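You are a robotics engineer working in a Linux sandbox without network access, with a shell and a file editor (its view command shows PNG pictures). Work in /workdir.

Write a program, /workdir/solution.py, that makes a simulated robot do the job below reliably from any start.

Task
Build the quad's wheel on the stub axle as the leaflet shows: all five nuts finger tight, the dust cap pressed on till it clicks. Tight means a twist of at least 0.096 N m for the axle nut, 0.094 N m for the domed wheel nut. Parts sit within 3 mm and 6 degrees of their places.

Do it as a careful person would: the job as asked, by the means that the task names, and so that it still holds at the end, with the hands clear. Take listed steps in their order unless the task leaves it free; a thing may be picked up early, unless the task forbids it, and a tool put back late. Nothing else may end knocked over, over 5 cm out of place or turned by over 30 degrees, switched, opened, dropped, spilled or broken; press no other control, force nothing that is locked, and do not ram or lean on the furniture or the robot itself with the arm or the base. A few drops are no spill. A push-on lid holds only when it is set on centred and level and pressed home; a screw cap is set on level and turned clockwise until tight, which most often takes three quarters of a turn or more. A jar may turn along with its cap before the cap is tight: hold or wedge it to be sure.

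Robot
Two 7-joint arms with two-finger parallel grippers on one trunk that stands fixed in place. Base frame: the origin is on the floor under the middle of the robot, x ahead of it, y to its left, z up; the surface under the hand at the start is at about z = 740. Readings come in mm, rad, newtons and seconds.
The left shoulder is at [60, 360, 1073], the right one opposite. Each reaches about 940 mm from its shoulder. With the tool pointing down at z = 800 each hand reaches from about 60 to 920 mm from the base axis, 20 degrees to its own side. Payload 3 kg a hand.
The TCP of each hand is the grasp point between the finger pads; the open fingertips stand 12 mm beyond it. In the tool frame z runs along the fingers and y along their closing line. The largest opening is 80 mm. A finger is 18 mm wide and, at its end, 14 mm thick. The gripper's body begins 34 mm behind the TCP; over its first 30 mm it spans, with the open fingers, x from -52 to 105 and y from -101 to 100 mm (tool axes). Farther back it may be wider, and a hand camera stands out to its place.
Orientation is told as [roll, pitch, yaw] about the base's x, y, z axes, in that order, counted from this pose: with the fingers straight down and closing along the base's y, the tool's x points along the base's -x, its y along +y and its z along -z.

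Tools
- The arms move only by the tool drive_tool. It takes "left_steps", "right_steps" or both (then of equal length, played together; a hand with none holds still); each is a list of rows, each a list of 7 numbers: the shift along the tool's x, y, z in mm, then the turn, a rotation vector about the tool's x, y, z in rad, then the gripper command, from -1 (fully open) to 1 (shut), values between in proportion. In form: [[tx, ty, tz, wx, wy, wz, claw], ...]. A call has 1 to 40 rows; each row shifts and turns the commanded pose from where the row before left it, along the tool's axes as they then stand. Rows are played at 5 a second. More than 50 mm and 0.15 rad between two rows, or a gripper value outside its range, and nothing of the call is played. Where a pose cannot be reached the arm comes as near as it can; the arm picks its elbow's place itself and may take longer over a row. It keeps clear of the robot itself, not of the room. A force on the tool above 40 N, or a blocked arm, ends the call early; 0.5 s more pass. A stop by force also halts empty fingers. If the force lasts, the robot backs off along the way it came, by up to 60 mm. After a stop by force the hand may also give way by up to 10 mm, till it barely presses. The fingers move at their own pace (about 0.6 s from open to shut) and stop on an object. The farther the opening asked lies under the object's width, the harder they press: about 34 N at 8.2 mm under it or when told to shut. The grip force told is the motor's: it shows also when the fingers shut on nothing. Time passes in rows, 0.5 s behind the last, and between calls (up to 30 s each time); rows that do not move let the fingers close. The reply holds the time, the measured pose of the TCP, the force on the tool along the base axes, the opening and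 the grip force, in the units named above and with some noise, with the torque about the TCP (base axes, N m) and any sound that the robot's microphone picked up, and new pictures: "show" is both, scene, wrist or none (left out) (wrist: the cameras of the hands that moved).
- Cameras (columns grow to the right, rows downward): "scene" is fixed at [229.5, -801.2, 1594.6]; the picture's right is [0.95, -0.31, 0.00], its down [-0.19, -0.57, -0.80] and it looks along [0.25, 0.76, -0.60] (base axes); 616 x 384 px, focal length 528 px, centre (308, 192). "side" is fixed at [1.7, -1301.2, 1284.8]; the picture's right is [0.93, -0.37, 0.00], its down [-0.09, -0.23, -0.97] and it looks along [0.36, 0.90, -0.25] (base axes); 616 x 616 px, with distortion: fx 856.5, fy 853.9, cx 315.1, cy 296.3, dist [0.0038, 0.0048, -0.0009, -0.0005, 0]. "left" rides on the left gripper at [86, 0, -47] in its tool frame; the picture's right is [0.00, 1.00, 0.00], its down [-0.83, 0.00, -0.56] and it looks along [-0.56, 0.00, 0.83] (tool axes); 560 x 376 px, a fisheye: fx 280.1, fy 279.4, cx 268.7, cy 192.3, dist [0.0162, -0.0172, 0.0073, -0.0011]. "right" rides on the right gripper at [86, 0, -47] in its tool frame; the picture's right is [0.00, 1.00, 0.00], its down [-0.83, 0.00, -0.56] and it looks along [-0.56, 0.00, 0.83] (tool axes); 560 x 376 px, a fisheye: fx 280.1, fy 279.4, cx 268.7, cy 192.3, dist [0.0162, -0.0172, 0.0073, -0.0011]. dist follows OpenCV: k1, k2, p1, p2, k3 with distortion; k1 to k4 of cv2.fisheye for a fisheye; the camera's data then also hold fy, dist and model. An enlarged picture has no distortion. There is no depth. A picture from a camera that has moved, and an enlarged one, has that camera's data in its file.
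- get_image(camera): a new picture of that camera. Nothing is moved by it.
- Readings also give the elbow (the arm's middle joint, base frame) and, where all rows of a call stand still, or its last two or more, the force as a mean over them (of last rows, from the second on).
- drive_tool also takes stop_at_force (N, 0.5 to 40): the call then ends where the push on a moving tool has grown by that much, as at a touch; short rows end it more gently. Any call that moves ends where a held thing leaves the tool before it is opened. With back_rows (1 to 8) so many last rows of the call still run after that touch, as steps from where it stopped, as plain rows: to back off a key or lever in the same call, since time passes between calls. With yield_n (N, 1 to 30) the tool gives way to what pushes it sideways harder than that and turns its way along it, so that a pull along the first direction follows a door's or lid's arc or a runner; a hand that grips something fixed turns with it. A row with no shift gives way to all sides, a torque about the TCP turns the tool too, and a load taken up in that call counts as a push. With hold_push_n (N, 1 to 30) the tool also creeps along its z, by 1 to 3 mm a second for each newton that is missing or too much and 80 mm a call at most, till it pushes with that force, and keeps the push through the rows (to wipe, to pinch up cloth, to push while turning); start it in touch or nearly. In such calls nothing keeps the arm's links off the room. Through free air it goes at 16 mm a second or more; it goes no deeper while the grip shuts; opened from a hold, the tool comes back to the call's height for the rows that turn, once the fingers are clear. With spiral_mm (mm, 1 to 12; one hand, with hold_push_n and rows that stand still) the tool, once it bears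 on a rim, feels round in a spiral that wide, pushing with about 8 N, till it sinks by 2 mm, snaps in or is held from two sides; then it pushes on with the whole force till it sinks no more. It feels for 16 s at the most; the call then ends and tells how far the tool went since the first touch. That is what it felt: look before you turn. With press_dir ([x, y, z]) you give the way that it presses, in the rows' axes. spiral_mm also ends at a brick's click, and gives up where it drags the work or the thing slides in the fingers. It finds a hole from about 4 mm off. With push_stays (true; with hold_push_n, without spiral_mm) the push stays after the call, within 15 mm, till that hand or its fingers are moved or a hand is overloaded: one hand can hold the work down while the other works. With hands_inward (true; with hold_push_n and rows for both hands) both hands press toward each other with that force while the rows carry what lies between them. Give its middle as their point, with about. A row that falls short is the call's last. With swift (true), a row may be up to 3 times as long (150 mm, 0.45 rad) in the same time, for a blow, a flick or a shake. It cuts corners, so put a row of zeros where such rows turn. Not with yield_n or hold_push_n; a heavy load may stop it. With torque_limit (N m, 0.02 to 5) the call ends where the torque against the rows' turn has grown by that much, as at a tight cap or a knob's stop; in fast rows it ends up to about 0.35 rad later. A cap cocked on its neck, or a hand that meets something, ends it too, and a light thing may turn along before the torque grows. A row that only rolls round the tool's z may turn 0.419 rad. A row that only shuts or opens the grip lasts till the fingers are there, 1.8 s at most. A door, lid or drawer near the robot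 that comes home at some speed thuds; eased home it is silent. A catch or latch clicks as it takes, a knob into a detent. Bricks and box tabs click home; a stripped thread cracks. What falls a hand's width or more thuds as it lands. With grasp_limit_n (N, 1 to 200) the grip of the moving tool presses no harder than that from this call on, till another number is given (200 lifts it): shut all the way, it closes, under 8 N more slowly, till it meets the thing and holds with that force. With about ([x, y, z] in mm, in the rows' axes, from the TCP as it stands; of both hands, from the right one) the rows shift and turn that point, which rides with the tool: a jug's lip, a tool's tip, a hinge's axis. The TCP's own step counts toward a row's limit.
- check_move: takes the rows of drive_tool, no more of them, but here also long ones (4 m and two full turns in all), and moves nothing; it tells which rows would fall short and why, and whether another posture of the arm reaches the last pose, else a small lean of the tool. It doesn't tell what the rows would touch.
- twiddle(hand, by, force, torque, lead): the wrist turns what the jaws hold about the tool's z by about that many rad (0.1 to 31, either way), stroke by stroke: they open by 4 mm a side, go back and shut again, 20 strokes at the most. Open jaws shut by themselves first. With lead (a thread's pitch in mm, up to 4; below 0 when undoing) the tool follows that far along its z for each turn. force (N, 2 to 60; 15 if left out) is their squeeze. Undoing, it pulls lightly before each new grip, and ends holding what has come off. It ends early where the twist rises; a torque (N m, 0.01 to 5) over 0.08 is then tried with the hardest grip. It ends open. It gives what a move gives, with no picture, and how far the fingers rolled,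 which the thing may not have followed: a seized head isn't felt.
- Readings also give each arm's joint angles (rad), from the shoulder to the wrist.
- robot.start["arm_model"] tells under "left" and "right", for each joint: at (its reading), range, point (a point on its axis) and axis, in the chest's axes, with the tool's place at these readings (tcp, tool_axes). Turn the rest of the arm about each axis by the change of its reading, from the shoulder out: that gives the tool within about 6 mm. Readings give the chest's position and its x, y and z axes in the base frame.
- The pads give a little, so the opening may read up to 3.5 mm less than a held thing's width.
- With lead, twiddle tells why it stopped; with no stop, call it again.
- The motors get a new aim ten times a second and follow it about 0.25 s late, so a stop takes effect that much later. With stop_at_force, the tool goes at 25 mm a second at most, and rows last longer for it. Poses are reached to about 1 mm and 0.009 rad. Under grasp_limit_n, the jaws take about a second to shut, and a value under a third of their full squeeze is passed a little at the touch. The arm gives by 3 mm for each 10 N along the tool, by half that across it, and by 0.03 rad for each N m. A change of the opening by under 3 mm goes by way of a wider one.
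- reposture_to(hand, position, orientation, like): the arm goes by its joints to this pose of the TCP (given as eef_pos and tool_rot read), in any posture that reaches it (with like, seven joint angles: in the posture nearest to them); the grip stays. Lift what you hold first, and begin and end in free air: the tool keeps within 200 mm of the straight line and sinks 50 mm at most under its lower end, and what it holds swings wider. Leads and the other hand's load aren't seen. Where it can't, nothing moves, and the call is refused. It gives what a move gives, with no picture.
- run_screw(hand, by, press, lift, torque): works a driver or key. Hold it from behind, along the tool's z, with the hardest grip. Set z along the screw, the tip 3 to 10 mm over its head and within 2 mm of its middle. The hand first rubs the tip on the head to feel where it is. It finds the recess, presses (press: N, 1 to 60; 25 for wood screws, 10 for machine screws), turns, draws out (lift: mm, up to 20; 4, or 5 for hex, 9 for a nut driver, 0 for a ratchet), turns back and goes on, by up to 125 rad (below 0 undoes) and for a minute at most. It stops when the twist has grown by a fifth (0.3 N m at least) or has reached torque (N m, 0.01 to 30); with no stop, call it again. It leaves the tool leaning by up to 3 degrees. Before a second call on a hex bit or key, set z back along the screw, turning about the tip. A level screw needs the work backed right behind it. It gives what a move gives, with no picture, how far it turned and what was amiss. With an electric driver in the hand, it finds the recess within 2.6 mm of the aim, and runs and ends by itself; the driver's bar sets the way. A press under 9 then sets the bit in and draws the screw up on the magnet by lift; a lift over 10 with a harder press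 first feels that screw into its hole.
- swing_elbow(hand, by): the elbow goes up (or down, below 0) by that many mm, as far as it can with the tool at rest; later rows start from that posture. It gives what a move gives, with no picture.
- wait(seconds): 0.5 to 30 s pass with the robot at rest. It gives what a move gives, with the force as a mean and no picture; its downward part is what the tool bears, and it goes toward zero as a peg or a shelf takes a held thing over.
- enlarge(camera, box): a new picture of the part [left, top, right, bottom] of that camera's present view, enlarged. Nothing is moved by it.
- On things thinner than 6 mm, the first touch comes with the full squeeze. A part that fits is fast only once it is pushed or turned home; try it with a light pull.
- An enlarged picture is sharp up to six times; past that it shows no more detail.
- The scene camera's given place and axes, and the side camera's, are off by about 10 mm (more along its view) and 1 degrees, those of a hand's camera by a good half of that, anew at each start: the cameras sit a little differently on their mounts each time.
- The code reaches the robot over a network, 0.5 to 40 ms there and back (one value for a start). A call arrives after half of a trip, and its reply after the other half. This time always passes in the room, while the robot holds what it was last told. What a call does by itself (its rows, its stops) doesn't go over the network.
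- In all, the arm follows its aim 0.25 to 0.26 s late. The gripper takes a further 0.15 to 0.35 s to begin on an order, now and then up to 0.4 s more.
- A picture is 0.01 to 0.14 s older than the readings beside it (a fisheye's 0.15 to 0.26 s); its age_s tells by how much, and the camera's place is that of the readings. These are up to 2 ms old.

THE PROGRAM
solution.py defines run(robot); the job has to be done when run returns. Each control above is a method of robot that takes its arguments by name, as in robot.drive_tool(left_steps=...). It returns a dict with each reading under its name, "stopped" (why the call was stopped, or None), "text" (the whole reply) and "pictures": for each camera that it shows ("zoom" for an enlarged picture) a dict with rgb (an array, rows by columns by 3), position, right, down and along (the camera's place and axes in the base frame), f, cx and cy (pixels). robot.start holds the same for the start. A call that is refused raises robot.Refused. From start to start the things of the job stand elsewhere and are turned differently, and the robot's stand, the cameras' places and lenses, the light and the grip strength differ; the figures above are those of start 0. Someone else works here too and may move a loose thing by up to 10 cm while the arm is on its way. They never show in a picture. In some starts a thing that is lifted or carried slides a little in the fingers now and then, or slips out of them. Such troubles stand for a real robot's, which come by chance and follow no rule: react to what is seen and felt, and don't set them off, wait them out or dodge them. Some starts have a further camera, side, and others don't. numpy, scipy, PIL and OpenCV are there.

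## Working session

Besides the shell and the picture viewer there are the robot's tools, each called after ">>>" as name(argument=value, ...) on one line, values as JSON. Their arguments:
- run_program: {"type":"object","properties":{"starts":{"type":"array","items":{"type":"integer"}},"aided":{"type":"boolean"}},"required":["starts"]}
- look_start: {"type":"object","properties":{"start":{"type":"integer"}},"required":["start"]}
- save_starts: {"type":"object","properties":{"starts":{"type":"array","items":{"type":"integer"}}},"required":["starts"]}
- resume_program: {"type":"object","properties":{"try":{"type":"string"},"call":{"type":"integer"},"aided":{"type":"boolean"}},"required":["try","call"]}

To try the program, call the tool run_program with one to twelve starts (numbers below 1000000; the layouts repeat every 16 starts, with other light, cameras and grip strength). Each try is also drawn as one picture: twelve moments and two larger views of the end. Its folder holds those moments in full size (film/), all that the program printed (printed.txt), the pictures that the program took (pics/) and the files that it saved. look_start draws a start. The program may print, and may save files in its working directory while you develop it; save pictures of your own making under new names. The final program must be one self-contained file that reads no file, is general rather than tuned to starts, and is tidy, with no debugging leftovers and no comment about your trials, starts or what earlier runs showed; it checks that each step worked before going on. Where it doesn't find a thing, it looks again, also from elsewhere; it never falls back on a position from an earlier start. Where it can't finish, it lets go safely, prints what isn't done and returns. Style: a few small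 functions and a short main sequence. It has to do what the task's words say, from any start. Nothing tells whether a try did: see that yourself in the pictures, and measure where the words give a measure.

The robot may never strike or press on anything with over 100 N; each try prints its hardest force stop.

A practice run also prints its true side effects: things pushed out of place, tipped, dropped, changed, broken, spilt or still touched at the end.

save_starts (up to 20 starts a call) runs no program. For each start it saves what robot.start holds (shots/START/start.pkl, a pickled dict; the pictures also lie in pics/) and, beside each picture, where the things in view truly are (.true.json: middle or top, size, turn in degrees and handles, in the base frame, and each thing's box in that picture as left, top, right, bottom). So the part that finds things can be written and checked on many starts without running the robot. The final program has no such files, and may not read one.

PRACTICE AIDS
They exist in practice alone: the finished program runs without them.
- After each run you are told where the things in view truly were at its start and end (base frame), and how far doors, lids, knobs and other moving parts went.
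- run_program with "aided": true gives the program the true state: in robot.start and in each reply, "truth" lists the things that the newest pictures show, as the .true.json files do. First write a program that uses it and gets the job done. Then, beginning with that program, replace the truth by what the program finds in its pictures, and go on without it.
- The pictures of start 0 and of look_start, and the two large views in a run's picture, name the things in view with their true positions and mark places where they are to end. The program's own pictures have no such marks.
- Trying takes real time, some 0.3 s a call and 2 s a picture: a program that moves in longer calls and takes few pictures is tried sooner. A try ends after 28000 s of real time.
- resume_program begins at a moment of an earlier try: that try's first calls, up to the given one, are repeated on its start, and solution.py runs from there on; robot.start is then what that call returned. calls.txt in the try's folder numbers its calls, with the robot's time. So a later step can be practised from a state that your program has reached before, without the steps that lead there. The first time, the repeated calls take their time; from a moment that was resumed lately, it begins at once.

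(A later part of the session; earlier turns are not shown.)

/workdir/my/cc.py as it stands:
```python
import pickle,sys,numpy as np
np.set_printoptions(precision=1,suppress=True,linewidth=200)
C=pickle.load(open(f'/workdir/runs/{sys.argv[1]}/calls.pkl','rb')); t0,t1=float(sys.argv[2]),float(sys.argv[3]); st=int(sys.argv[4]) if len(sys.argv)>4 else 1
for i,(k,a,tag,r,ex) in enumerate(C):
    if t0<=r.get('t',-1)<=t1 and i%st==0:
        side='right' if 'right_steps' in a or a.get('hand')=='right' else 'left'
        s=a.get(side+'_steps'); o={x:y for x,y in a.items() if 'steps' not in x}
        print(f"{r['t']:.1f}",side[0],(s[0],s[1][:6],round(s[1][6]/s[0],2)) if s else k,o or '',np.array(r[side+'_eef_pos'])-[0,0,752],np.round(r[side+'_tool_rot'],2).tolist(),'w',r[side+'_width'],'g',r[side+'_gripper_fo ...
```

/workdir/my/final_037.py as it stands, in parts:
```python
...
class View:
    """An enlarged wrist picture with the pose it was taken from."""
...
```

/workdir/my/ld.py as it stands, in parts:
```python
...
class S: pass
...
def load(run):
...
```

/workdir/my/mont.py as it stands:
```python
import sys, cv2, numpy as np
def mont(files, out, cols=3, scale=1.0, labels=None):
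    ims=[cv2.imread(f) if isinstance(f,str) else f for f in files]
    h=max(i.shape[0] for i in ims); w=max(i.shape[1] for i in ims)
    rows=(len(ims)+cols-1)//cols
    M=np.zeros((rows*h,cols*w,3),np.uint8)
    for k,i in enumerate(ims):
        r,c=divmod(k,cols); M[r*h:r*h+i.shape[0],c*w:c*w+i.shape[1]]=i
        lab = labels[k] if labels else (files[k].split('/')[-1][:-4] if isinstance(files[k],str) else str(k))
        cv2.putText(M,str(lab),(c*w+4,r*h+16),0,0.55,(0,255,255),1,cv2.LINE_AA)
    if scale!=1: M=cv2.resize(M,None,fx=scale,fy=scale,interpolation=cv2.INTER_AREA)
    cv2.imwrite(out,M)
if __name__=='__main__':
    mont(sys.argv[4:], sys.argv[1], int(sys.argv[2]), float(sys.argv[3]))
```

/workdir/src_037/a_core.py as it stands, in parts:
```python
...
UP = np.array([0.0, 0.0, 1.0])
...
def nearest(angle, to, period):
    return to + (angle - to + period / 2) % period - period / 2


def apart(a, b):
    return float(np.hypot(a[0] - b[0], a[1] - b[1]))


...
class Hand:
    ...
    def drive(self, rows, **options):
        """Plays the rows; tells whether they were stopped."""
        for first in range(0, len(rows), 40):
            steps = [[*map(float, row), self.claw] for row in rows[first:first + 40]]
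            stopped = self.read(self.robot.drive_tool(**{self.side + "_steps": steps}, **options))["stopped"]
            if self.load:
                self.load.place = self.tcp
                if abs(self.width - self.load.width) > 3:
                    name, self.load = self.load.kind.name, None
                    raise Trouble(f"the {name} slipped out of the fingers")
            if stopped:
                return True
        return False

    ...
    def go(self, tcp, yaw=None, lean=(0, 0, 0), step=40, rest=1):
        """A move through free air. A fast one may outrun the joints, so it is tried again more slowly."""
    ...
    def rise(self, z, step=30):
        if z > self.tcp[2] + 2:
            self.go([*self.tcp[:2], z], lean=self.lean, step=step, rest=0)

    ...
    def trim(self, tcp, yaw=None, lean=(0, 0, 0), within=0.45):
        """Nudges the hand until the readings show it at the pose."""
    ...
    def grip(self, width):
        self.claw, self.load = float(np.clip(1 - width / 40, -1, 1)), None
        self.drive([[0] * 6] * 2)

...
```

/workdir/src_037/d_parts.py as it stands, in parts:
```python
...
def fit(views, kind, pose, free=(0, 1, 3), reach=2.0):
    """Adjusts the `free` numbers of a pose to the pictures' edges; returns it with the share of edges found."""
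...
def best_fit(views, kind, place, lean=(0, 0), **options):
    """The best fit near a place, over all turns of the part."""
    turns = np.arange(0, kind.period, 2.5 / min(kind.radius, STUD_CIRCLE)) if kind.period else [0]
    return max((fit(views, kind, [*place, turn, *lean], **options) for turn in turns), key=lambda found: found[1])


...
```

```bash
cd /workdir; for r in 025_start1 025_start12 025_start3 028_start18 028_start23 028_start29 030_start31 030_start36 030_start59 034_start59; do echo "== $r"; grep -B3 -A6 "held lower rim" runs/$r/notes.txt | grep -E "hub |held|sunk|inspect lower|peck" | cut -c1-170; done
```

```text
== 025_start1
775   hub [-0.14  0.25 27.45] 0 0.75
801 held lower rim half [-0.39 -0.08 -0.  ] -0.01 0.83 w 15.0 [537.96 244.23 103.4 ] [([538.0, 244.0], 103.0, 180)]
809 sunk [ 0.08 -0.63  0.2 ] [ 1.  -0.2 -0.7]
815   hub [-0.16 -0.44 27.5 ] 0 0.81
815 inspect lower rim half [0.23 0.04 0.18] 0.67 [('rim half', [538.0, 245.0], 43.0, -44.0, 180), ('axle nut', [538.0, 245.0], 68.0, 62.0, 0)]
846 held tyre [ 0.01 -0.34 -0.  ] 0.0 0.59 w 74.8 [538.91 244.19 105.  ] [([539.0, 245.0], 104.0, 0)]
861 sunk [ 0.17 -0.76 -0.3 ] [ 0.4  0.6 -3.5]
== 025_start12
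650   hub [-0.2   0.3  27.77] 1 0.91
681 held lower rim half [-0.74  0.14 -0.  ] 0.01 0.82 w 16.4 [587.92 296.02 103.1 ] [([588.0, 296.0], 103.0, 180)]
690 sunk [ 0.71 -0.25  0.9 ] [-0.3 -0.1 -0.8]
697   hub [-0.13  0.44 27.49] 1 0.91
697 inspect lower rim half [ 0.8  -0.48 -0.13] 0.75 [('rim half', [589.0, 295.0], 43.0, -45.0, 180), ('axle nut', [588.0, 295.0], 68.0, -51.0, 0)]
733 held tyre [ 0.08  0.38 -0.  ] 0.0 0.92 w 75.5 [588.51 295.77 104.9 ] [([588.0, 296.0], 104.0, 0)]
744   peck [-0.48 -1.02 12.9 ] [ 0.6 -0.7 -5.3]
== 025_start3
900   hub [ 0.21  0.04 27.63] 6 0.91
926 held lower rim half [0.73 0.04 0.  ] -0.01 0.89 w 14.1 [687.85 195.5  105.2 ] [([688.0, 196.0], 105.0, 180)]
936 sunk [0.92 0.87 0.  ] [-0.8 -0.6 -0.8]
942   hub [ 0.22 -0.1  27.59] 6 0.93
942 inspect lower rim half [-0.17 -0.82  0.4 ] 0.77 [('rim half', [688.0, 194.0], 43.0, -129.0, 180), ('axle nut', [688.0, 195.0], 68.0, 1.0, 0)]
976 held tyre [-0.12 -0.31 -0.  ] 0.0 0.88 w 75.0 [688.56 195.42 103.2 ] [([688.0, 196.0], 103.0, 0)]
990 sunk [-0.17  0.7  -0.1 ] [0.3 1.5 0. ]
== 028_start18
534 held lower rim half [0.85 0.22 0.  ] -0.01 0.87 w 15.1 [637.86 244.28 104.3 ] [([637.0, 244.0], 104.0, 179)]
543 sunk [0.44 0.14 0.  ] [-0.4 -1.  -1.1]
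550   hub [-0.35  0.19 27.93] 89 0.67
550 inspect lower rim half [0.01 0.17 0.52] 0.69 True [('rim half', [638.0, 245.0], 43.0, -47.0, 180), ('axle nut', [638.0, 245.0], 68.0, -175.0, 0)]
== 028_start23
529 held lower rim half [ 0.8  -0.34 -0.  ] 0.01 0.97 w 14.7 [688.75 245.09 103.8 ] [([688.0, 245.0], 104.0, 180)]
538 sunk [-0.38  0.39  0.2 ] [-0.8  0.6  0.2]
544   hub [-0.48 -0.79 27.37] 1 0.69
544 inspect lower rim half [ 0.35 -0.01 -0.33] 0.76 True [('rim half', [688.0, 244.0], 43.0, -42.0, 180), ('axle nut', [688.0, 245.0], 68.0, -173.0, 0)]
== 028_start29
725 held lower rim half [0.17 0.04 0.  ] 0.02 0.84 w 14.2 [686.56 193.6  103.8 ] [([686.0, 194.0], 103.0, 180)]
734 sunk [0.21 0.81 0.6 ] [-2.3  1.1  1.8]
740   hub [-0.32  0.48 27.61] 90 0.64
740 inspect lower rim half [ 0.19 -1.14 -0.06] 0.65 True [('rim half', [688.0, 194.0], 43.0, -43.0, 180), ('axle nut', [688.0, 195.0], 69.0, -57.0, 0)]
== 030_start31
570 held lower rim half [ 0.36  0.2  -0.  ] 0.02 0.91 w 16.2 [741.6  244.89 104.5 ] [([742.0, 245.0], 103.0, 179)]
579 sunk [ 0.41 -0.03 -0.2 ] [-0.3  0.9 -1. ]
585   hub [ 0.25 -0.06 27.39] 1 0.67
585 inspect lower rim half [-0.49 -0.03 -0.16] 0.76 True [('rim half', [738.0, 245.0], 43.0, -44.0, 180), ('axle nut', [738.0, 245.0], 68.0, -117.0, 0)]
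== 030_start36
652 held lower rim half [-0.14  0.09 -0.  ] 0.01 0.98 w 15.3 [688.6  195.84 104.2 ] [([689.0, 196.0], 104.0, 180)]
661 sunk [-0.59 -0.44  0.  ] [-0.7  0.5  0.8]
667   hub [-0.42 -0.66 27.85] 0 0.63
667 inspect lower rim half [-0.35 -0.56  0.24] 0.7 True [('rim half', [688.0, 195.0], 43.0, -45.0, 180), ('axle nut', [688.0, 195.0], 69.0, 1.0, 0)]
== 030_start59
708 held lower rim half [ 0.07 -0.29  0.  ] -0.02 0.92 w 16.2 [738.72 245.41 103.  ] [([739.0, 246.0], 103.0, 180)]
716 sunk [-0.42 -0.59  0.2 ] [-1.2  0.2  2.2]
722   hub [ 0.37 -0.01 26.74] 87 0.45
722 inspect lower rim half [ 0.09  0.25 -1.39] 0.34 True [('rim half', [739.0, 245.0], 61.0, -52.0, 180), ('axle nut', [738.0, 245.0], 68.0, 6.0, 0)]
728   hub [ 0.11 -0.22 26.75] 82 0.51
728 inspect lower rim half [ 0.12  0.71 17.31] 0.97 True [('rim half', [739.0, 245.0], 61.0, -52.0, 180), ('axle nut', [738.0, 245.0], 68.0, 6.0, 0)]
== 034_start59
850   hub [ 0.89 -0.68 27.66] 89 0.66
850 inspect lower rim half [-0.11  0.47 -0.63] 0.77 False [('heel hub', [739.0, 245.0], 28.0, 135.0, 0), ('axle nut', [738.0, 245.0], 68.0, 6.0, 0)]
890 held lower rim half [ 0.58 -0.18 -0.  ] 0.03 0.99 w 16.0 [739.29 243.8  104.1 ] [([739.0, 244.0], 104.0, 180)]
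898 sunk [-0.02  1.02  0.2 ] [-0.2  0.1  0.9]
906   hub [ 0.5   0.81 27.08] -1 0.66
906 inspect lower rim half [-0.16 -0.55 -0.22] 0.65 True [('rim half', [738.0, 245.0], 43.0, -44.0, 180), ('axle nut', [738.0, 245.0], 68.0, 6.0, 0)]
```

```bash
cd /workdir; grep -n -E "  hub |inspect|held lower" runs/030_start59/notes.txt | cut -c1-200 | sed -n '1,40p'; python3 - <<'E'
import pickle
L=pickle.load(open('runs/030_start59/log.pkl','rb'))
for e in L:
    if 600<e['t']<730 and e['truth']:
        print(round(e['t']),e['tag'],[(t['name'],t['centre'],t['yaw'],t['tilt']) for t in e['truth'] if 'lower' in t['name'] or 'hub' in t['name'] or 'rim' in t['name']])
E
```

```text
13:198 inspect brass collar [ 0.03 -0.22 -0.39] 0.85 True [('s collar', [738.0, 245.0], 20.0, -56.0, 0)]
25:312 inspect wheel bearing [ 0.29  0.05 -1.37] 0.77 True [('s collar', [738.0, 245.0], 20.0, -56.0, 0), (' bearing', [738.0, 245.0], 28.0, 156.0, 0)]
33:387 inspect distance tube [ 0.14  0.59 -1.05] 0.83 True [('nce tube', [738.0, 245.0], 38.0, 114.0, 0), (' bearing', [738.0, 245.0], 28.0, 156.0, 0)]
38:440   hub [ 0.71 -0.24 27.13] 0 0.63
39:440 inspect wheel hub [-0.01 -0.01 -0.92] 0.86 True [(' bearing', [738.0, 245.0], 28.0, 157.0, 0), ('heel hub', [739.0, 245.0], 28.0, 135.0, 0)]
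43:480   hub [ 0.59 -0.3  27.17] 90 0.66
44:480 inspect wheel bearing [-0.55  0.42 -1.31] 0.62 True [(' bearing', [738.0, 245.0], 58.0, 136.0, 0), ('heel hub', [739.0, 245.0], 28.0, 135.0, 0)]
60:608   hub [ 0.01  0.21 26.71] 3 0.62
61:608 inspect axle nut [-0.18  0.19 -0.89] 0.98 True [('heel hub', [738.0, 245.0], 28.0, 138.0, 0), ('axle nut', [738.0, 245.0], 68.0, 6.0, 0)]
67:708 held lower rim half [ 0.07 -0.29  0.  ] -0.02 0.92 w 16.2 [738.72 245.41 103.  ] [([739.0, 246.0], 103.0, 180)]
69:722   hub [ 0.37 -0.01 26.74] 87 0.45
70:722 inspect lower rim half [ 0.09  0.25 -1.39] 0.34 True [('rim half', [739.0, 245.0], 61.0, -52.0, 180), ('axle nut', [738.0, 245.0], 68.0, 6.0, 0)]
71:728   hub [ 0.11 -0.22 26.75] 82 0.51
72:728 inspect lower rim half [ 0.12  0.71 17.31] 0.97 True [('rim half', [739.0, 245.0], 61.0, -52.0, 180), ('axle nut', [738.0, 245.0], 68.0, 6.0, 0)]
75:796   hub [ 0.03  0.2  27.09] 83 0.45
76:796 inspect lower rim half [ 0.34  0.33 -1.11] 0.34 True [('rim half', [739.0, 245.0], 61.0, -52.0, 180), ('axle nut', [738.0, 245.0], 68.0, 6.0, 0)]
77:803   hub [ 0.15 -0.49 26.95] 80 0.5
78:803 inspect lower rim half [ 0.22  1.21 17.54] 0.96 True [('rim half', [739.0, 245.0], 61.0, -52.0, 180), ('axle nut', [738.0, 245.0], 68.0, 6.0, 0)]
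81:886   hub [ 0.39 -0.04 26.63] 83 0.44
82:886 inspect lower rim half [ 0.18  0.29 -1.71] 0.37 True [('rim half', [739.0, 245.0], 61.0, -52.0, 180), ('axle nut', [738.0, 245.0], 68.0, 6.0, 0)]
83:893   hub [ 0.08 -0.31 26.65] 81 0.5
84:893 inspect lower rim half [ 0.21  1.17 17.14] 0.95 True [('rim half', [739.0, 245.0], 61.0, -52.0, 180), ('axle nut', [738.0, 245.0], 68.0, 6.0, 0)]
87:977   hub [ 0.23  0.06 27.12] 83 0.44
88:977 inspect lower rim half [ 0.11  0.25 -0.7 ] 0.34 True [('rim half', [739.0, 245.0], 61.0, -52.0, 180), ('axle nut', [738.0, 245.0], 68.0, 6.0, 0)]
89:984   hub [-0.37 -0.3  27.42] 81 0.5
90:984 inspect lower rim half [ 0.9   1.06 16.95] 0.95 True [('rim half', [739.0, 245.0], 61.0, -52.0, 180), ('axle nut', [738.0, 245.0], 68.0, 6.0, 0)]
93:1067   hub [-0.11  0.02 27.48] 83 0.46
94:1067 inspect lower rim half [ 0.48  0.37 -0.99] 0.34 True [('rim half', [739.0, 245.0], 61.0, -52.0, 180), ('axle nut', [738.0, 245.0], 68.0, 6.0, 0)]
95:1073   hub [-0.83 -0.17 28.34] 81 0.5
96:1073 inspect lower rim half [ 1.15  0.99 17.67] 0.93 True [('rim half', [739.0, 245.0], 61.0, -52.0, 180), ('axle nut', [738.0, 245.0], 68.0, 6.0, 0)]
99:1155   hub [ 0.05 -0.06 27.01] 83 0.44
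100:1155 inspect lower rim half [ 0.26  0.44 -1.36] 0.32 True [('rim half', [739.0, 245.0], 61.0, -52.0, 180), ('axle nut', [738.0, 245.0], 68.0, 6.0, 0)]
101:1162   hub [ 0.39 -0.2  26.75] 1 0.49
102:1162 inspect lower rim half [ 0.07  0.89 17.51] 0.95 True [('rim half', [739.0, 245.0], 61.0, -52.0, 180), ('axle nut', [738.0, 245.0], 68.0, 6.0, 0)]
606 wheel axle nut [('wheel hub', [738.0, 245.0, 794.0], 138.0, 0), ('red rim half', [831.0, 50.0, 751.0], -100.0, 180), ('red rim half', [637.0, 126.0, 751.0], -177.0, 0)]
608 wheel axle nut [('wheel hub', [738.0, 245.0, 794.0], 138.0, 0), ('red rim half', [831.0, 50.0, 751.0], -100.0, 180), ('red rim half', [637.0, 126.0, 751.0], -177.0, 0)]
622 hover domed nut [('wheel hub', [738.0, 245.0, 794.0], 138.0, 0), ('red rim half', [831.0, 50.0, 751.0], -100.0, 180), ('red rim half', [637.0, 126.0, 751.0], -177.0, 0)]
653 hover lower rim half [('wheel hub', [738.0, 245.0, 794.0], 138.0, 0), ('red rim half', [831.0, 50.0, 751.0], -100.0, 180), ('red rim half', [637.0, 126.0, 751.0], -177.0, 0)]
691 hover lower rim half [('wheel hub', [738.0, 245.0, 794.0], 138.0, 0), ('red rim half', [777.0, 73.0, 751.0], -98.0, 180), ('red rim half', [637.0, 126.0, 751.0], -177.0, 0)]
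708 held lower rim half [('wheel hub', [738.0, 245.0, 794.0], 138.0, 0), ('red rim half', [739.0, 246.0, 854.0], -43.0, 180), ('red rim half', [637.0, 126.0, 751.0], -177.0, 0)]
720 wheel lower rim half [('wheel hub', [738.0, 245.0, 794.0], 137.0, 0), ('red rim half', [739.0, 245.0, 812.0], -52.0, 180), ('red rim half', [637.0, 126.0, 751.0], -177.0, 0)]
722 wheel lower rim half [('wheel hub', [738.0, 245.0, 794.0], 137.0, 0), ('red rim half', [739.0, 245.0, 812.0], -52.0, 180), ('red rim half', [637.0, 126.0, 751.0], -177.0, 0)]
726 wheel lower rim half [('wheel hub', [738.0, 245.0, 794.0], 137.0, 0), ('red rim half', [739.0, 245.0, 812.0], -52.0, 180), ('red rim half', [637.0, 126.0, 751.0], -177.0, 0)]
728 wheel lower rim half [('wheel hub', [738.0, 245.0, 794.0], 137.0, 0), ('red rim half', [739.0, 245.0, 812.0], -52.0, 180), ('red rim half', [637.0, 126.0, 751.0], -177.0, 0)]
```

```bash
cd /workdir; python3 - <<'E'
import glob,json
d='runs/037_start107/pics/'
for f in sorted(glob.glob(d+'*_zoom.json'),key=lambda f:int(f.split('/')[-1].split('_')[0])):
    n=int(f.split('/')[-1].split('_')[0]); j=json.load(open(f))
    if n>140 and j['position'][2]<1000: print(n,j['position'],j['f'],end=' | ')
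E
```

```text
153 [661.4, 281.3, 904.7] 1065.6 | 162 [661.6, 220.5, 937.1] 1442.4 | 164 [707.5, 322.6, 938.1] 1410.6 | 171 [523.7, 65.2, 862.4] 1440.7 | 226 [668.9, 202.5, 937.1] 1454.6 | 228 [689.3, 310.1, 938.5] 1412.2 | 230 [658.6, 270.0, 938.0] 614.4 | 232 [754.8, 325.8, 935.4] 604.0 | 238 [510.7, 291.2, 858.0] 1408.9 | 251 [662.0, 285.2, 909.1] 896.8 | 260 [657.8, 224.1, 936.7] 1447.6 | 262 [710.1, 324.2, 937.1] 1405.6 | 269 [746.3, 198.0, 850.7] 1704.1 | 291 [549.3, 285.4, 862.0] 1706.6 | 300 [660.9, 283.5, 910.1] 1167.3 | 309 [660.1, 222.0, 938.8] 1425.5 | 311 [709.1, 322.2, 940.5] 1407.2 | 319 [627.7, 2.3, 876.9] 680.7 | 329 [676.2, 306.2, 941.1] 470.6 | 344 [657.9, 250.5, 937.4] 657.1 | 346 [734.8, 328.0, 938.8] 656.4 | 353 [579.9, 1.4, 862.4] 1437.3 | 363 [678.2, 307.9, 909.7] 898.8 | 371 [658.8, 249.6, 939.7] 627.2 | 373 [732.0, 328.8, 936.9] 625.5 | 379 [453.7, 338.9, 862.3] 1704.1 | 391 [745.6, 160.1, 908.4] 1128.1 | 455 [720.5, 165.1, 937.7] 582.3 | 457 [655.7, 253.3, 938.1] 583.1 | 463 [741.9, 439.4, 870.6] 1694.6 | 485 [742.3, 87.9, 826.7] 393.1 | 513 [708.8, 127.1, 861.3] 471.3 | 524 [658.0, 217.0, 922.0] 328.5 | 534 [699.9, 172.2, 936.7] 442.2 | 536 [663.0, 276.2, 936.5] 437.9 | 538 [658.8, 228.4, 936.5] 192.6 | 541 [714.0, 324.0, 938.7] 194.9 | 581 [672.4, 201.3, 936.3] 430.0 | 583 [686.3, 310.3, 937.5] 446.9 | 585 [660.2, 270.7, 937.4] 193.0 | 587 [754.2, 326.4, 937.6] 193.6 | 
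```

```bash
cd /workdir; cat my/ld.py; cat > my/v107.py <<'E'
import sys,json,cv2,numpy as np,types
sys.path.insert(0,'/workdir'); import importlib.util
sp=importlib.util.spec_from_file_location('S','/workdir/my/final_037.py'); S=importlib.util.module_from_spec(sp); sys.modules['S']=S; sp.loader.exec_module(S)
def view(run,n,width=10):
    d=f'/workdir/runs/{run}/pics/{n:03d}_zoom'; j=json.load(open(d+'.json')); j['rgb']=cv2.imread(d+'.png')[...,::-1].copy()
    h=types.SimpleNamespace(tcp=np.zeros(3),width=width,error=np.zeros(8),table_shade=None)
    v=S.View(j,h); v.tcp=np.array(j['position'])-v.R@S.LENS; return v
if __name__=='__main__':
    from mont import mont
    mont([f'/workdir/runs/037_start107/pics/{n}_zoom.png' for n in (455,457,513,524,534,536,538,541)],'/workdir/my/m1.png',4,0.85)
E
cd my; python3 v107.py; cat ../runs/037_start107/pics/524_zoom.json
```

```text
import sys,pickle,cv2,numpy as np,importlib.util,glob
sys.path.insert(0,'/workdir/my')
from mont import mont
np.set_printoptions(precision=2,suppress=True,linewidth=170)
class S: pass
ns={'__name__':'ld'}
for f in sorted(glob.glob('/workdir/src/*.py')): exec(compile(open(f).read(),f,'exec'),ns)
globals().update({k:v for k,v in ns.items() if not k.startswith('__')})
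def load(run):
    out=[]
    for e in pickle.load(open(glob.glob(f'/workdir/runs/{run}/log.pkl')[0],'rb')):
        h=S(); h.tcp=e['tcp']; h.width=e['width']; h.error=e['error']; h.table_shade=None; p=dict(e['pic']); p['rgb']=cv2.imdecode(p['jpg'],1)
        v=View(p,h); v.tag=e['tag']; v.place=e['place']; v.truth=e['truth']; v.t=e['t']; v.side=e['side']; out.append(v)
    for side,tag in (('left','cal'),('right','calR')):
        c=[v for v in out if v.side==side][1 if side=='left' else 0:][:6]
        if c:
            sh=table_shade(c)
            for v in out:
                if v.side==side: v.table_shade=sh
    return out
def bgr(im,g=1.3): return np.clip(im[...,::-1]*g,0,255).astype(np.uint8)
{"position": [658.0, 217.0, 922.0], "right": [-0.3466, 0.938, -0.0014], "down": [0.7774, 0.2881, 0.5593], "along": [0.525, 0.1927, -0.8291], "f": 328.5, "cx": 294.9, "cy": 253.7, "age_s": 0.2}
```

View /workdir/my/m1.png

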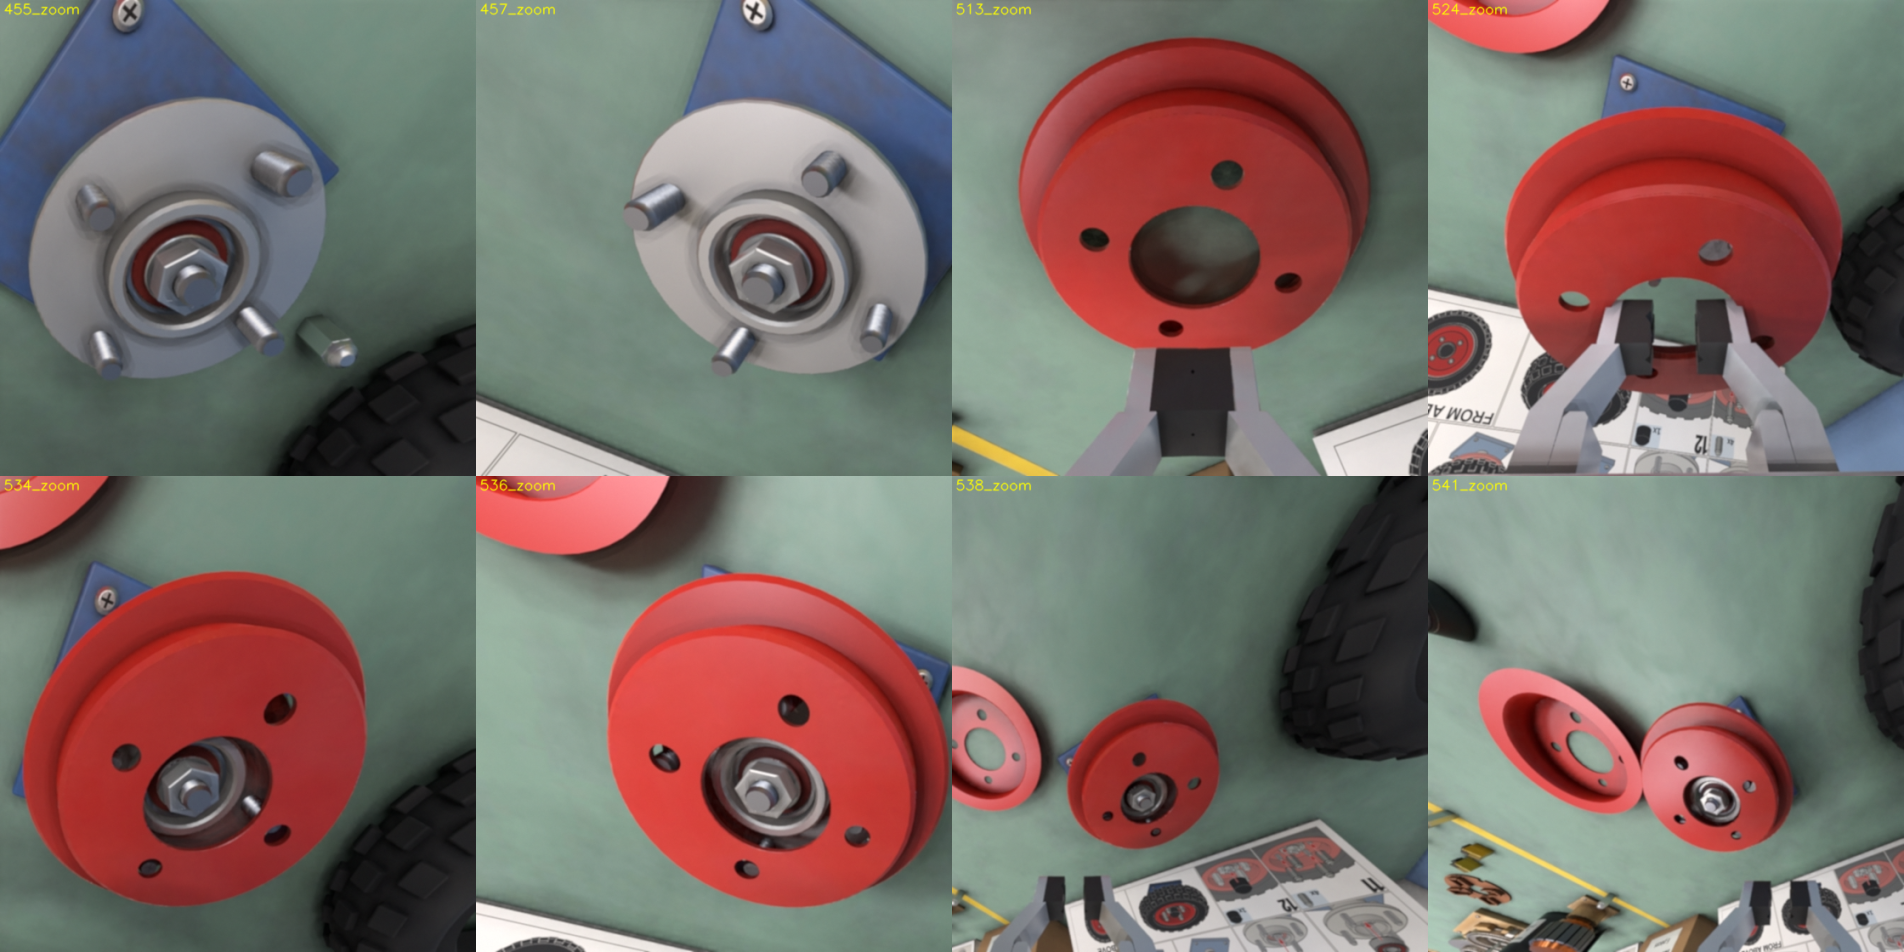

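```bash
cd /workdir/my; cat > t20.py <<'E'
from v107 import *
np.set_printoptions(precision=2,suppress=True)
r='037_start107'; ax=np.array([738.,245,740])
V=[view(r,n,23) for n in (455,457)]
for v in V: v.axle=ax
best=max((S.best_fit(V,S.HUB_TOP,ax+[dx,dy,28+dz],free=(0,1,2,3),reach=3) for dx in (-4,0,4) for dy in (-4,0,4) for dz in (-4,0,4)),key=lambda f:f[1]); print('hub',best[0][:3],np.degrees(best[0][3]),best[1])
best=max((S.best_fit(V,S.AXLE_NUT,best[0][:3]+[dx,dy,40.5],free=(0,1,2,3)) for dx in (-1,1) for dy in (-1,1)),key=lambda f:f[1]); print('nut',best[0][:3],np.degrees(best[0][3]),best[1])
V=[view(r,524,16)]
best=max((S.best_fit(V,S.LOWER_RIM,ax+[dx,dy,104+dz],free=(0,1,2,3),reach=3) for dx in (-4,0,4) for dy in (-4,0,4) for dz in (-4,0,4)),key=lambda f:f[1]); print('held',best[0][:3],np.degrees(best[0][3]),best[1])
print(S.fit(V,S.LOWER_RIM,best[0],range(6)))
V=[view(r,n,10) for n in (534,536)]
best=max((S.best_fit(V,S.LOWER_RIM,ax+[dx,dy,60+dz],free=(0,1,2,3),reach=3) for dx in (-4,0,4) for dy in (-4,0,4) for dz in (-4,0,4)),key=lambda f:f[1]); print('after',best[0][:3],np.degrees(best[0][3]),best[1])
print(S.fit(V,S.LOWER_RIM,best[0],range(6)))
p=best[0]
best=max((S.best_fit(V,S.AXLE_NUT,np.r_[p[:2],p[2]+8]+[dx,dy,dz],free=(0,1,2,3)) for dx in (-2,0,2) for dy in (-2,0,2) for dz in (-2,0,2)),key=lambda f:f[1]); print('nut',best[0][:3],np.degrees(best[0][3]),best[1])
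E
python3 t20.py; sed -n '1,2000p' ../runs/037_start107/calls.txt | awk '$2>640 && $2<760' | tr '\n' ';' | sed 's/drive_tool/d/g; s/ s / /g' | cut -c1-1500
```

```text
hub [736.99 242.52 764.07] 0.657059182020147 0.5024509803921569
nut [737.04 242.62 805.06] 6.068926646551873 0.8235294117647058
held [735.05 243.62 842.77] -0.31421149319465486 0.8607594936708861
(array([735.45, 243.59, 842.99,  -0.01,  -0.01,  -0.02]), 0.9230769230769231)
after [734.8  245.41 797.67] 83.62995857327101 0.8280542986425339
(array([734.87, 245.13, 797.76,   1.46,  -0.01,  -0.01]), 0.7863636363636364)
nut [736.13 242.92 805.52] 64.52643886494381 0.7474226804123711
435 641.5 d;436 643.0 d;437 644.6 d;438 647.4 reposture_to;439 649.5 d;440 651.6 d;441 651.6 enlarge;442 652.6 d;443 653.5 d;444 654.8 d;445 655.7 d;446 656.6 d;447 657.5 d;448 658.4 d;449 659.3 d;450 660.2 d;451 661.2 d;452 666.9 d;453 667.8 d;454 669.1 d;455 670.1 d;456 671.2 d;457 672.9 d;458 674.7 d;459 676.8 d;460 678.1 d;461 679.2 d;462 681.0 d;463 682.7 d;464 684.2 d;465 685.3 reposture_to;466 686.8 d;467 688.7 d;468 688.7 enlarge;469 689.9 d;470 690.6 d;471 691.9 d;472 692.8 d;473 698.5 d;474 699.4 d;475 700.7 d;476 702.4 d;477 704.5 d;478 704.6 enlarge;479 705.7 d;480 706.6 d;481 709.9 d;482 713.2 d;483 714.1 d;484 715.1 d;485 717.1 d;486 718.8 d;487 720.3 d;488 720.3 enlarge;489 722.1 d;490 722.1 enlarge;491 726.8 d;492 726.8 enlarge;493 728.5 d;494 728.5 enlarge;495 745.1 d;496 746.6 d;497 748.2 reposture_to;498 753.3 reposture_to;499 754.2 d;500 754.2 enlarge;501 754.3 enlarge;502 756.2 reposture_to;503 757.8 d;504 757.8 enlarge;505 757.9 enlarge;506 759.1 reposture_to;
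```

```bash
cd /workdir; cat mk.sh mkfinal.sh; cat > my/t21.py <<'E'

def _run(robot):
    robot.start=dict(robot.start); robot.start.setdefault("arm_model",{k:dict(point=[[60,360*s,0]]) for k,s in (("left",1),("right",-1))})
    h=Hand(robot,"left"); h.claw=1-26/40
    def show(tag):
        r=robot.enlarge(camera="left",box=[81,0,457,376])
        print(tag,round(robot.t,1),h.tcp,round(h.yaw,3),'w',h.width,h.force,[(t['name'][-8:],t['centre'],t['foot_top_z'][0],t['yaw'],t['tilt']) for t in r['truth'] if apart(t['centre'],h.tcp)<200 and t['name'][-3:] in ('alf','hub','yre')])
    show('start')
    h.grip(10.5); show('released')
    h.rise(h.tcp[2]+40,step=15); show('risen')
E
sh mk.sh my/t21.py
```

```text
cd /workdir; cat src/*.py my/dev.py $1 > solution.py; python3 -m pyflakes solution.py 2>/dev/null; python3 -c "import solution"
cd /workdir; cat src/*.py | grep -v "# dev$" > solution.py; python3 -c "import solution"; awk 'length>120{print "LONG", NR}' solution.py; wc -l solution.py
```

>>> resume_program(try="037_start107", call=484, aided=true)

```text
start 107: the program ran to its end; ended at 716 s after 5 calls; force stops 0; side effects: none; picture: runs/038_start107/film.png
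truly, at the start (base frame, mm): brass collar middle [842.0, 232.0, 744.0], turned -56.0 degrees; distance tube middle [831.0, 176.0, 750.0], turned 110.0 degrees; wheel bearing middle [572.0, -5.0, 745.0], turned 128.0 degrees; wheel bearing middle [584.0, 247.0, 745.0], turned 151.0 degrees; wheel hub middle [684.0, -63.0, 766.0], turned 130.0 degrees; red rim half middle [831.0, 50.0, 751.0], turned -100.0 degrees; red rim half middle [637.0, 126.0, 751.0], turned -177.0 degrees; knobbly tyre middle [739.0, 500.0, 769.0], turned -93.0 degrees; axle nut middle [528.0, 295.0, 745.0], turned -120.0 degrees; domed wheel nut middle [539.0, -105.0, 754.0], turned -65.0 degrees; domed wheel nut middle [731.0, 358.0, 754.0], turned -132.0 degrees; domed wheel nut middle [578.0, -119.0, 754.0], turned 33.0 degrees; domed wheel nut middle [791.0, -114.0, 754.0], turned -122.0 degrees; black dust cap middle [527.0, 136.0, 753.0], turned -22.0 degrees; brass brush holder middle [561.0, -162.0, 747.0], turned -10.0 degrees; brass brush holder middle [621.0, -162.0, 747.0], turned 5.0 degrees
truly, at the end (base frame, mm): brass collar middle [738.0, 245.0, 764.0], turned -63.0 degrees; distance tube middle [738.0, 245.0, 788.0], turned 117.0 degrees; wheel bearing middle [738.0, 245.0, 803.0], turned 146.0 degrees; wheel bearing middle [738.0, 245.0, 773.0], turned 152.0 degrees; wheel hub middle [739.0, 245.0, 794.0], turned 131.0 degrees; red rim half middle [738.0, 244.0, 794.0], turned -49.0 degrees; red rim half middle [637.0, 126.0, 751.0], turned -177.0 degrees; knobbly tyre middle [739.0, 500.0, 769.0], turned -93.0 degrees; axle nut middle [738.0, 245.0, 813.0], turned -48.0 degrees; domed wheel nut middle [539.0, -105.0, 754.0], turned -65.0 degrees; domed wheel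 nut middle [606.0, 389.0, 754.0], turned -122.0 degrees; domed wheel nut middle [578.0, -119.0, 754.0], turned 33.0 degrees; domed wheel nut middle [791.0, -114.0, 754.0], turned -122.0 degrees; black dust cap middle [527.0, 136.0, 753.0], turned -22.0 degrees; wheel leaflet middle [1030.0, 246.0, 873.0], turned -91.0 degrees; motor bearing middle [558.0, -397.0, 745.0], turned -90.0 degrees
start 0 [737.6 245.3 830.9] 0.352 w 14.9 [-0.2  0.7 -0.7] [('heel hub', [738.0, 245.0, 794.0], 768.0, 135.0, 0), ('rim half', [738.0, 245.0, 813.0], 801.0, -46.0, 180), ('rim half', [637.0, 126.0, 751.0], 740.0, -177.0, 0)]
released 715.3 [737.7 245.  831. ] 0.352 w 10.2 [-0.3  0.   0. ] [('heel hub', [739.0, 245.0, 794.0], 768.0, 131.0, 0), ('rim half', [738.0, 244.0, 794.0], 783.0, -49.0, 180), ('rim half', [637.0, 126.0, 751.0], 740.0, -177.0, 0)]
risen 716.4 [737.7 245.9 871.4] 0.352 w 10.2 [ 0.7 -0.5  0. ] [('heel hub', [739.0, 245.0, 794.0], 768.0, 131.0, 0), ('rim half', [738.0, 244.0, 794.0], 783.0, -49.0, 180), ('rim half', [637.0, 126.0, 751.0], 740.0, -177.0, 0)]
t 716.4
```

```bash
cd /workdir; cat > my/t21.py <<'E'

def _run(robot):
    robot.start=dict(robot.start); robot.start.setdefault("arm_model",{k:dict(point=[[60,360*s,0]]) for k,s in (("left",1),("right",-1))})
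    h=Hand(robot,"left"); h.claw=1-26/40
    def rim():
        r=robot.enlarge(camera="left",box=[81,0,457,376])
        t=[t for t in r['truth'] if apart(t['centre'],h.tcp)<30 and t['name'][-3:]=='alf'][0]
        hub=[t for t in r['truth'] if t['name'][-3:]=='hub']
        return t['yaw'],t['centre'][:2],t['foot_top_z'][0],hub and hub[0]['yaw']
    z=h.tcp[2]+0.2; mid=np.array([738.,245,z])
    h.go(mid+5*UP,step=3); h.go(mid+5*UP,h.yaw+np.pi/4); h.trim(mid+0.6*UP)
    a=rim(); h.grip(10.5); b=rim(); print('first',a,b)
    for rel in range(0,90,8):
        for mode in ('fast','slow'):
            yaw=nearest(np.radians(b[0]+rel),0.3,np.pi/2)
            h.go(mid+2*UP,yaw); h.trim(mid+0.2*UP,yaw); h.grip(26); w=h.width
            hub=np.radians(rim()[3]); turn=nearest(hub+np.pi/4,np.radians(b[0]),np.pi/2)-np.radians(b[0])
            h.go(mid+3*UP,yaw+turn); h.trim(mid+1.2*UP,yaw+turn)
            a=rim()
            if mode=='slow': h.grip(w+1); 
            w2=h.width
            h.grip(10.5); b=rim()
            print(rel,mode,'w',w,w2,'turn',b[0]-a[0],a,b)
E
sh mk.sh my/t21.py
```

```text
(no output)
```

>>> resume_program(try="037_start107", call=484, aided=true)

```text
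start 107: the program ran to its end; ended at 1058 s after 369 calls; force stops 0; side effects: none; picture: runs/039_start107/film.png
truly, at the start (base frame, mm): brass collar middle [842.0, 232.0, 744.0], turned -56.0 degrees; distance tube middle [831.0, 176.0, 750.0], turned 110.0 degrees; wheel bearing middle [572.0, -5.0, 745.0], turned 128.0 degrees; wheel bearing middle [584.0, 247.0, 745.0], turned 151.0 degrees; wheel hub middle [684.0, -63.0, 766.0], turned 130.0 degrees; red rim half middle [831.0, 50.0, 751.0], turned -100.0 degrees; red rim half middle [637.0, 126.0, 751.0], turned -177.0 degrees; knobbly tyre middle [739.0, 500.0, 769.0], turned -93.0 degrees; axle nut middle [528.0, 295.0, 745.0], turned -120.0 degrees; domed wheel nut middle [539.0, -105.0, 754.0], turned -65.0 degrees; domed wheel nut middle [731.0, 358.0, 754.0], turned -132.0 degrees; domed wheel nut middle [578.0, -119.0, 754.0], turned 33.0 degrees; domed wheel nut middle [791.0, -114.0, 754.0], turned -122.0 degrees; black dust cap middle [527.0, 136.0, 753.0], turned -22.0 degrees; brass brush holder middle [561.0, -162.0, 747.0], turned -10.0 degrees; brass brush holder middle [621.0, -162.0, 747.0], turned 5.0 degrees
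truly, at the end (base frame, mm): brass collar middle [738.0, 245.0, 764.0], turned -65.0 degrees; wheel bearing middle [738.0, 245.0, 803.0], turned 139.0 degrees; wheel hub middle [738.0, 245.0, 794.0], turned 126.0 degrees; red rim half middle [738.0, 244.0, 794.0], turned -56.0 degrees; red rim half middle [637.0, 126.0, 751.0], turned -177.0 degrees; knobbly tyre middle [739.0, 500.0, 769.0], turned -93.0 degrees; axle nut middle [738.0, 245.0, 813.0], turned -48.0 degrees; domed wheel nut middle [539.0, -105.0, 754.0], turned -65.0 degrees; domed wheel nut middle [606.0, 389.0, 754.0], turned -122.0 degrees; domed wheel nut middle [578.0, -119.0, 754.0], turned 33.0 degrees; domed wheel nut middle [791.0, -114.0, 754.0], turned -122.0 degrees; black dust cap middle [527.0, 136.0, 753.0], turned -22.0 degrees; wheel leaflet middle [1030.0, 246.0, 873.0], turned -91.0 degrees; motor bearing middle [558.0, -397.0, 745.0], turned -90.0 degrees; motor bearing middle [558.0, -332.0, 745.0], turned -90.0 degrees; brass brush holder middle [621.0, -162.0, 747.0], turned 5.0 degrees
.0 (-55.0, [738.0, 245.0], 783.0, 126.0) (-55.0, [738.0, 245.0], 783.0, 126.0)
0 slow w 25.5 26.4 turn 0.0 (-55.0, [738.0, 245.0], 783.0, 126.0) (-55.0, [738.0, 245.0], 783.0, 126.0)
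8 fast w 25.4 25.4 turn 0.0 (-55.0, [738.0, 245.0], 783.0, 126.0) (-55.0, [738.0, 245.0], 783.0, 126.0)
8 slow w 25.6 24.4 turn 0.0 (-55.0, [738.0, 245.0], 783.0, 126.0) (-55.0, [738.0, 245.0], 783.0, 126.0)
16 fast w 26.6 26.6 turn 0.0 (-55.0, [738.0, 245.0], 783.0, 126.0) (-55.0, [738.0, 245.0], 783.0, 126.0)
16 slow w 26.4 27.6 turn 0.0 (-55.0, [738.0, 245.0], 783.0, 126.0) (-55.0, [738.0, 244.0], 783.0, 127.0)
24 fast w 25.6 25.6 turn 0.0 (-55.0, [738.0, 244.0], 783.0, 127.0) (-55.0, [738.0, 244.0], 783.0, 127.0)
24 slow w 25.7 26.6 turn 0.0 (-55.0, [738.0, 244.0], 783.0, 127.0) (-55.0, [738.0, 244.0], 783.0, 127.0)
32 fast w 25.7 25.7 turn 0.0 (-55.0, [738.0, 244.0], 783.0, 126.0) (-55.0, [738.0, 244.0], 783.0, 126.0)
32 slow w 25.8 26.5 turn 0.0 (-55.0, [738.0, 244.0], 783.0, 126.0) (-55.0, [738.0, 244.0], 783.0, 126.0)
40 fast w 25.6 25.6 turn 0.0 (-55.0, [738.0, 244.0], 783.0, 126.0) (-55.0, [738.0, 244.0], 783.0, 126.0)
40 slow w 25.8 26.4 turn 0.0 (-55.0, [738.0, 244.0], 783.0, 126.0) (-55.0, [738.0, 244.0], 783.0, 126.0)
48 fast w 25.3 25.3 turn 0.0 (-55.0, [738.0, 244.0], 783.0, 126.0) (-55.0, [738.0, 244.0], 783.0, 126.0)
48 slow w 25.5 25.5 turn 0.0 (-55.0, [738.0, 244.0], 783.0, 126.0) (-55.0, [738.0, 244.0], 783.0, 126.0)
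56 fast w 25.4 25.4 turn 0.0 (-55.0, [738.0, 244.0], 783.0, 126.0) (-55.0, [738.0, 244.0], 783.0, 126.0)
56 slow w 25.5 25.5 turn 0.0 (-55.0, [738.0, 244.0], 783.0, 126.0) (-55.0, [738.0, 244.0], 783.0, 126.0)
64 fast w 25.4 25.4 turn 0.0 (-55.0, [738.0, 244.0], 783.0, 126.0) (-55.0, [738.0, 244.0], 783.0, 126.0)
64 slow w 25.8 26.4 turn 0.0 (-55.0, [738.0, 244.0], 783.0, 126.0) (-55.0, [738.0, 244.0], 783.0, 126.0)
72 fast w 25.4 25.4 turn 0.0 (-55.0, [738.0, 244.0], 783.0, 126.0) (-55.0, [738.0, 244.0], 783.0, 126.0)
72 slow w 25.6 25.3 turn 0.0 (-55.0, [738.0, 244.0], 783.0, 126.0) (-55.0, [738.0, 244.0], 783.0, 126.0)
80 fast w 26.4 26.4 turn 0.0 (-55.0, [738.0, 244.0], 783.0, 126.0) (-55.0, [738.0, 244.0], 783.0, 126.0)
80 slow w 26.4 24.5 turn 0.0 (-55.0, [738.0, 244.0], 783.0, 126.0) (-55.0, [738.0, 244.0], 783.0, 126.0)
88 fast w 25.8 25.8 turn 0.0 (-55.0, [738.0, 244.0], 783.0, 126.0) (-55.0, [738.0, 244.0], 783.0, 126.0)
88 slow w 25.8 25.8 turn 0.0 (-56.0, [738.0, 244.0], 783.0, 126.0) (-56.0, [738.0, 244.0], 783.0, 126.0)
t 1058.1
```

```bash
cd /workdir; head -5 runs/039_start107/printed.txt | cut -c1-250; python3 my/cc.py 039_start107 0 735 | cut -c1-220 | head -30
```

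```text
first (-1.0, [738.0, 245.0], 801.0, 135.0) (-10.0, [739.0, 246.0], 801.0, 133.0)
0 fast w 26.7 26.7 turn 0.0 (-55.0, [738.0, 245.0], 783.0, 126.0) (-55.0, [738.0, 245.0], 783.0, 126.0)
0 slow w 25.5 26.4 turn 0.0 (-55.0, [738.0, 245.0], 783.0, 126.0) (-55.0, [738.0, 245.0], 783.0, 126.0)
8 fast w 25.4 25.4 turn 0.0 (-55.0, [738.0, 245.0], 783.0, 126.0) (-55.0, [738.0, 245.0], 783.0, 126.0)
8 slow w 25.6 24.4 turn 0.0 (-55.0, [738.0, 245.0], 783.0, 126.0) (-55.0, [738.0, 245.0], 783.0, 126.0)
714.2 l (3, [-0.29, -0.41, -5.2, 0.0, 0.0, -0.0], 0.35)  [737.4 244.8  83.9] [0.0, -0.0, 0.35] w 15.0 g 0.0 F [0.4, -0.6, -2.8] T 0.0 
716.1 l (7, [-0.58, -0.22, -0.2, 0.0, 0.01, -0.79], 0.35)  [738.7 244.8  83.2] [-0.0, 0.0, 1.14] w 15.0 g 0.0 F [0.0, -0.4, -2.2] T -0.03 
717.0 l (2, [0.07, 0.47, 2.27, -0.0, -0.0, 0.0], 0.35)  [738.1 245.9  81.5] [-0.0, 0.0, 1.14] w 15.0 g 0.1 F [0.9, 0.0, -2.2] T -0.03 
717.9 l (2, [0.56, -0.18, 1.17, -0.0, -0.0, -0.0], 0.35)  [737.8 244.6  79.8] [0.01, 0.0, 1.14] w 15.0 g 0.1 F [0.9, 0.4, -2.2] T 0.01 
720.1 l (2, [0.0, 0.0, 0.0, 0.0, 0.0, 0.0], 0.74)  [738.  244.5  80.3] [0.01, 0.0, 1.14] w 9.8 g 6.2 F [-0.2, 0.5, 0.6] T -0.04 
722.9 l (11, [-0.24, 0.4, -0.8, 0.0, -0.01, 1.31], 0.74)  [737.6 245.2  80.9] [0.0, -0.0, -0.17] w 9.8 g 4.2 F [-0.6, -0.8, -2.8] T -0.03 
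724.3 l (2, [-0.28, -0.08, 1.04, 0.0, 0.0, 0.0], 0.74)  [738.  245.   80.8] [0.0, -0.0, -0.18] w 10.5 g 0.0 F [0.1, 0.5, 0.6] T 0.03 
725.2 l (2, [0.0, -0.0, 0.97, -0.0, 0.0, -0.0], 0.74)  [737.9 244.9  79.9] [0.0, -0.0, -0.18] w 10.5 g 0.0 F [0.1, -0.9, -0.4] T -0.01 
726.1 l (2, [-0.05, 0.08, 0.39, -0.0, 0.0, -0.0], 0.74)  [738.  244.9  79.9] [0.0, 0.01, -0.18] w 10.5 g 0.1 F [0.1, -1.1, -0.1] T -0.04 
727.0 l (2, [0.01, 0.06, 0.39, 0.0, -0.01, -0.0], 0.74)  [737.9 244.9  80.1] [0.0, -0.0, -0.18] w 10.5 g 0.0 F [0.5, 0.5, 0.1] T -0.03 
727.9 l (2, [-0.05, 0.08, 0.52, -0.0, 0.0, -0.0], 0.74)  [738.1 244.9  78.7] [0.0, -0.0, -0.18] w 10.5 g 0.2 F [1.1, 0.0, 0.2] T 0.02 
728.8 l (2, [0.07, 0.05, -0.39, -0.0, 0.0, -0.0], 0.74)  [738.1 244.8  78.7] [0.0, -0.0, -0.18] w 10.5 g 0.0 F [-0.7, -0.3, 0.1] T 0.0 
729.8 l (2, [0.09, 0.12, -0.39, 0.0, 0.0, -0.0], 0.74)  [738.2 244.9  78.7] [0.0, 0.01, -0.18] w 10.5 g 0.0 F [0.6, -0.4, 0.6] T 0.0 
730.7 l (2, [0.14, 0.04, -0.39, 0.0, -0.01, -0.0], 0.74)  [738.  245.4  80.1] [-0.0, 0.0, -0.17] w 10.6 g 0.3 F [0.6, -1.3, 0.8] T 0.01 
732.0 l (2, [0.0, 0.0, 0.0, 0.0, 0.0, 0.0], 0.35)  [737.9 245.4  80.1] [0.0, -0.0, -0.17] w 26.7 g 0.0 F [0.0, 0.5, 0.9] T 0.02 
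732.9 l (2, [-0.17, -0.38, -2.0, -0.0, 0.0, -0.01], 0.35)  [738.1 245.4  81. ] [-0.0, 0.0, -0.17] w 26.7 g 0.0 F [-0.1, -0.2, -0.7] T -0.01 
733.8 l (2, [0.02, -0.26, 0.46, -0.0, -0.0, -0.01], 0.35)  [738.4 244.6  81.1] [0.0, -0.0, -0.16] w 26.7 g 0.1 F [-1.0, 0.0, 0.5] T -0.02 
734.7 l (2, [0.3, 0.22, 0.52, 0.0, 0.0, 0.0], 0.35)  [737.6 244.8  80.4] [0.0, -0.0, -0.16] w 26.7 g 0.0 F [0.4, 0.2, 0.4] T -0.02 
```

```bash
cd /workdir; cat > my/t21.py <<'E'

def _run(robot):
    robot.start=dict(robot.start); robot.start.setdefault("arm_model",{k:dict(point=[[60,360*s,0]]) for k,s in (("left",1),("right",-1))})
    h=Hand(robot,"left"); h.claw=1-26/40
    def rim():
        r=robot.enlarge(camera="left",box=[81,0,457,376])
        t=[t for t in r['truth'] if apart(t['centre'],h.tcp)<30 and t['name'][-3:]=='alf'][0]
        hub=[t for t in r['truth'] if t['name'][-3:]=='hub']
        return t['yaw'],t['centre'][:2],t['foot_top_z'][0],hub and hub[0]['yaw']
    z=h.tcp[2]+0.2; mid=np.array([738.,245,z])
    h.go(mid+5*UP,step=3); h.go(mid+5*UP,h.yaw+np.pi/4); h.trim(mid+0.6*UP)
    a=rim(); h.grip(11.3); b=rim(); print('first',a,b)
    for rel,mode in [(66,'slow')]+[(r,'fast') for r in (0,45,8,15,23,30,38,52,60,68,75,82)]+[(r,'slow') for r in (0,45,23,60,75)]:
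        if b[2]<795: break
        yaw=nearest(np.radians(b[0]+rel),0.3,np.pi/2); c=np.r_[(np.array(b[1])+mid[:2])/2,z]
        h.rise(z+9,step=5); h.go(c+9*UP,yaw); h.trim(c+6*UP,yaw); h.trim(c+0.1*UP,yaw); b=rim(); h.grip(26); w=h.width
        turn=nearest(np.radians(b[3])+np.pi/4,np.radians(b[0]),np.pi/2)-np.radians(b[0])
        h.go(mid+3*UP,yaw+turn); h.trim(mid+1.2*UP,yaw+turn)
        a=rim()
        if mode=='slow': h.grip(w+1.5)
        w2=h.width
        h.grip(11.3); b=rim()
        print(rel,round((np.degrees(h.yaw)-a[0])%90),mode,'w',w,w2,h.width,'turn',b[0]-a[0],a,b)
E
sh mk.sh my/t21.py
```

```text
(no output)
```

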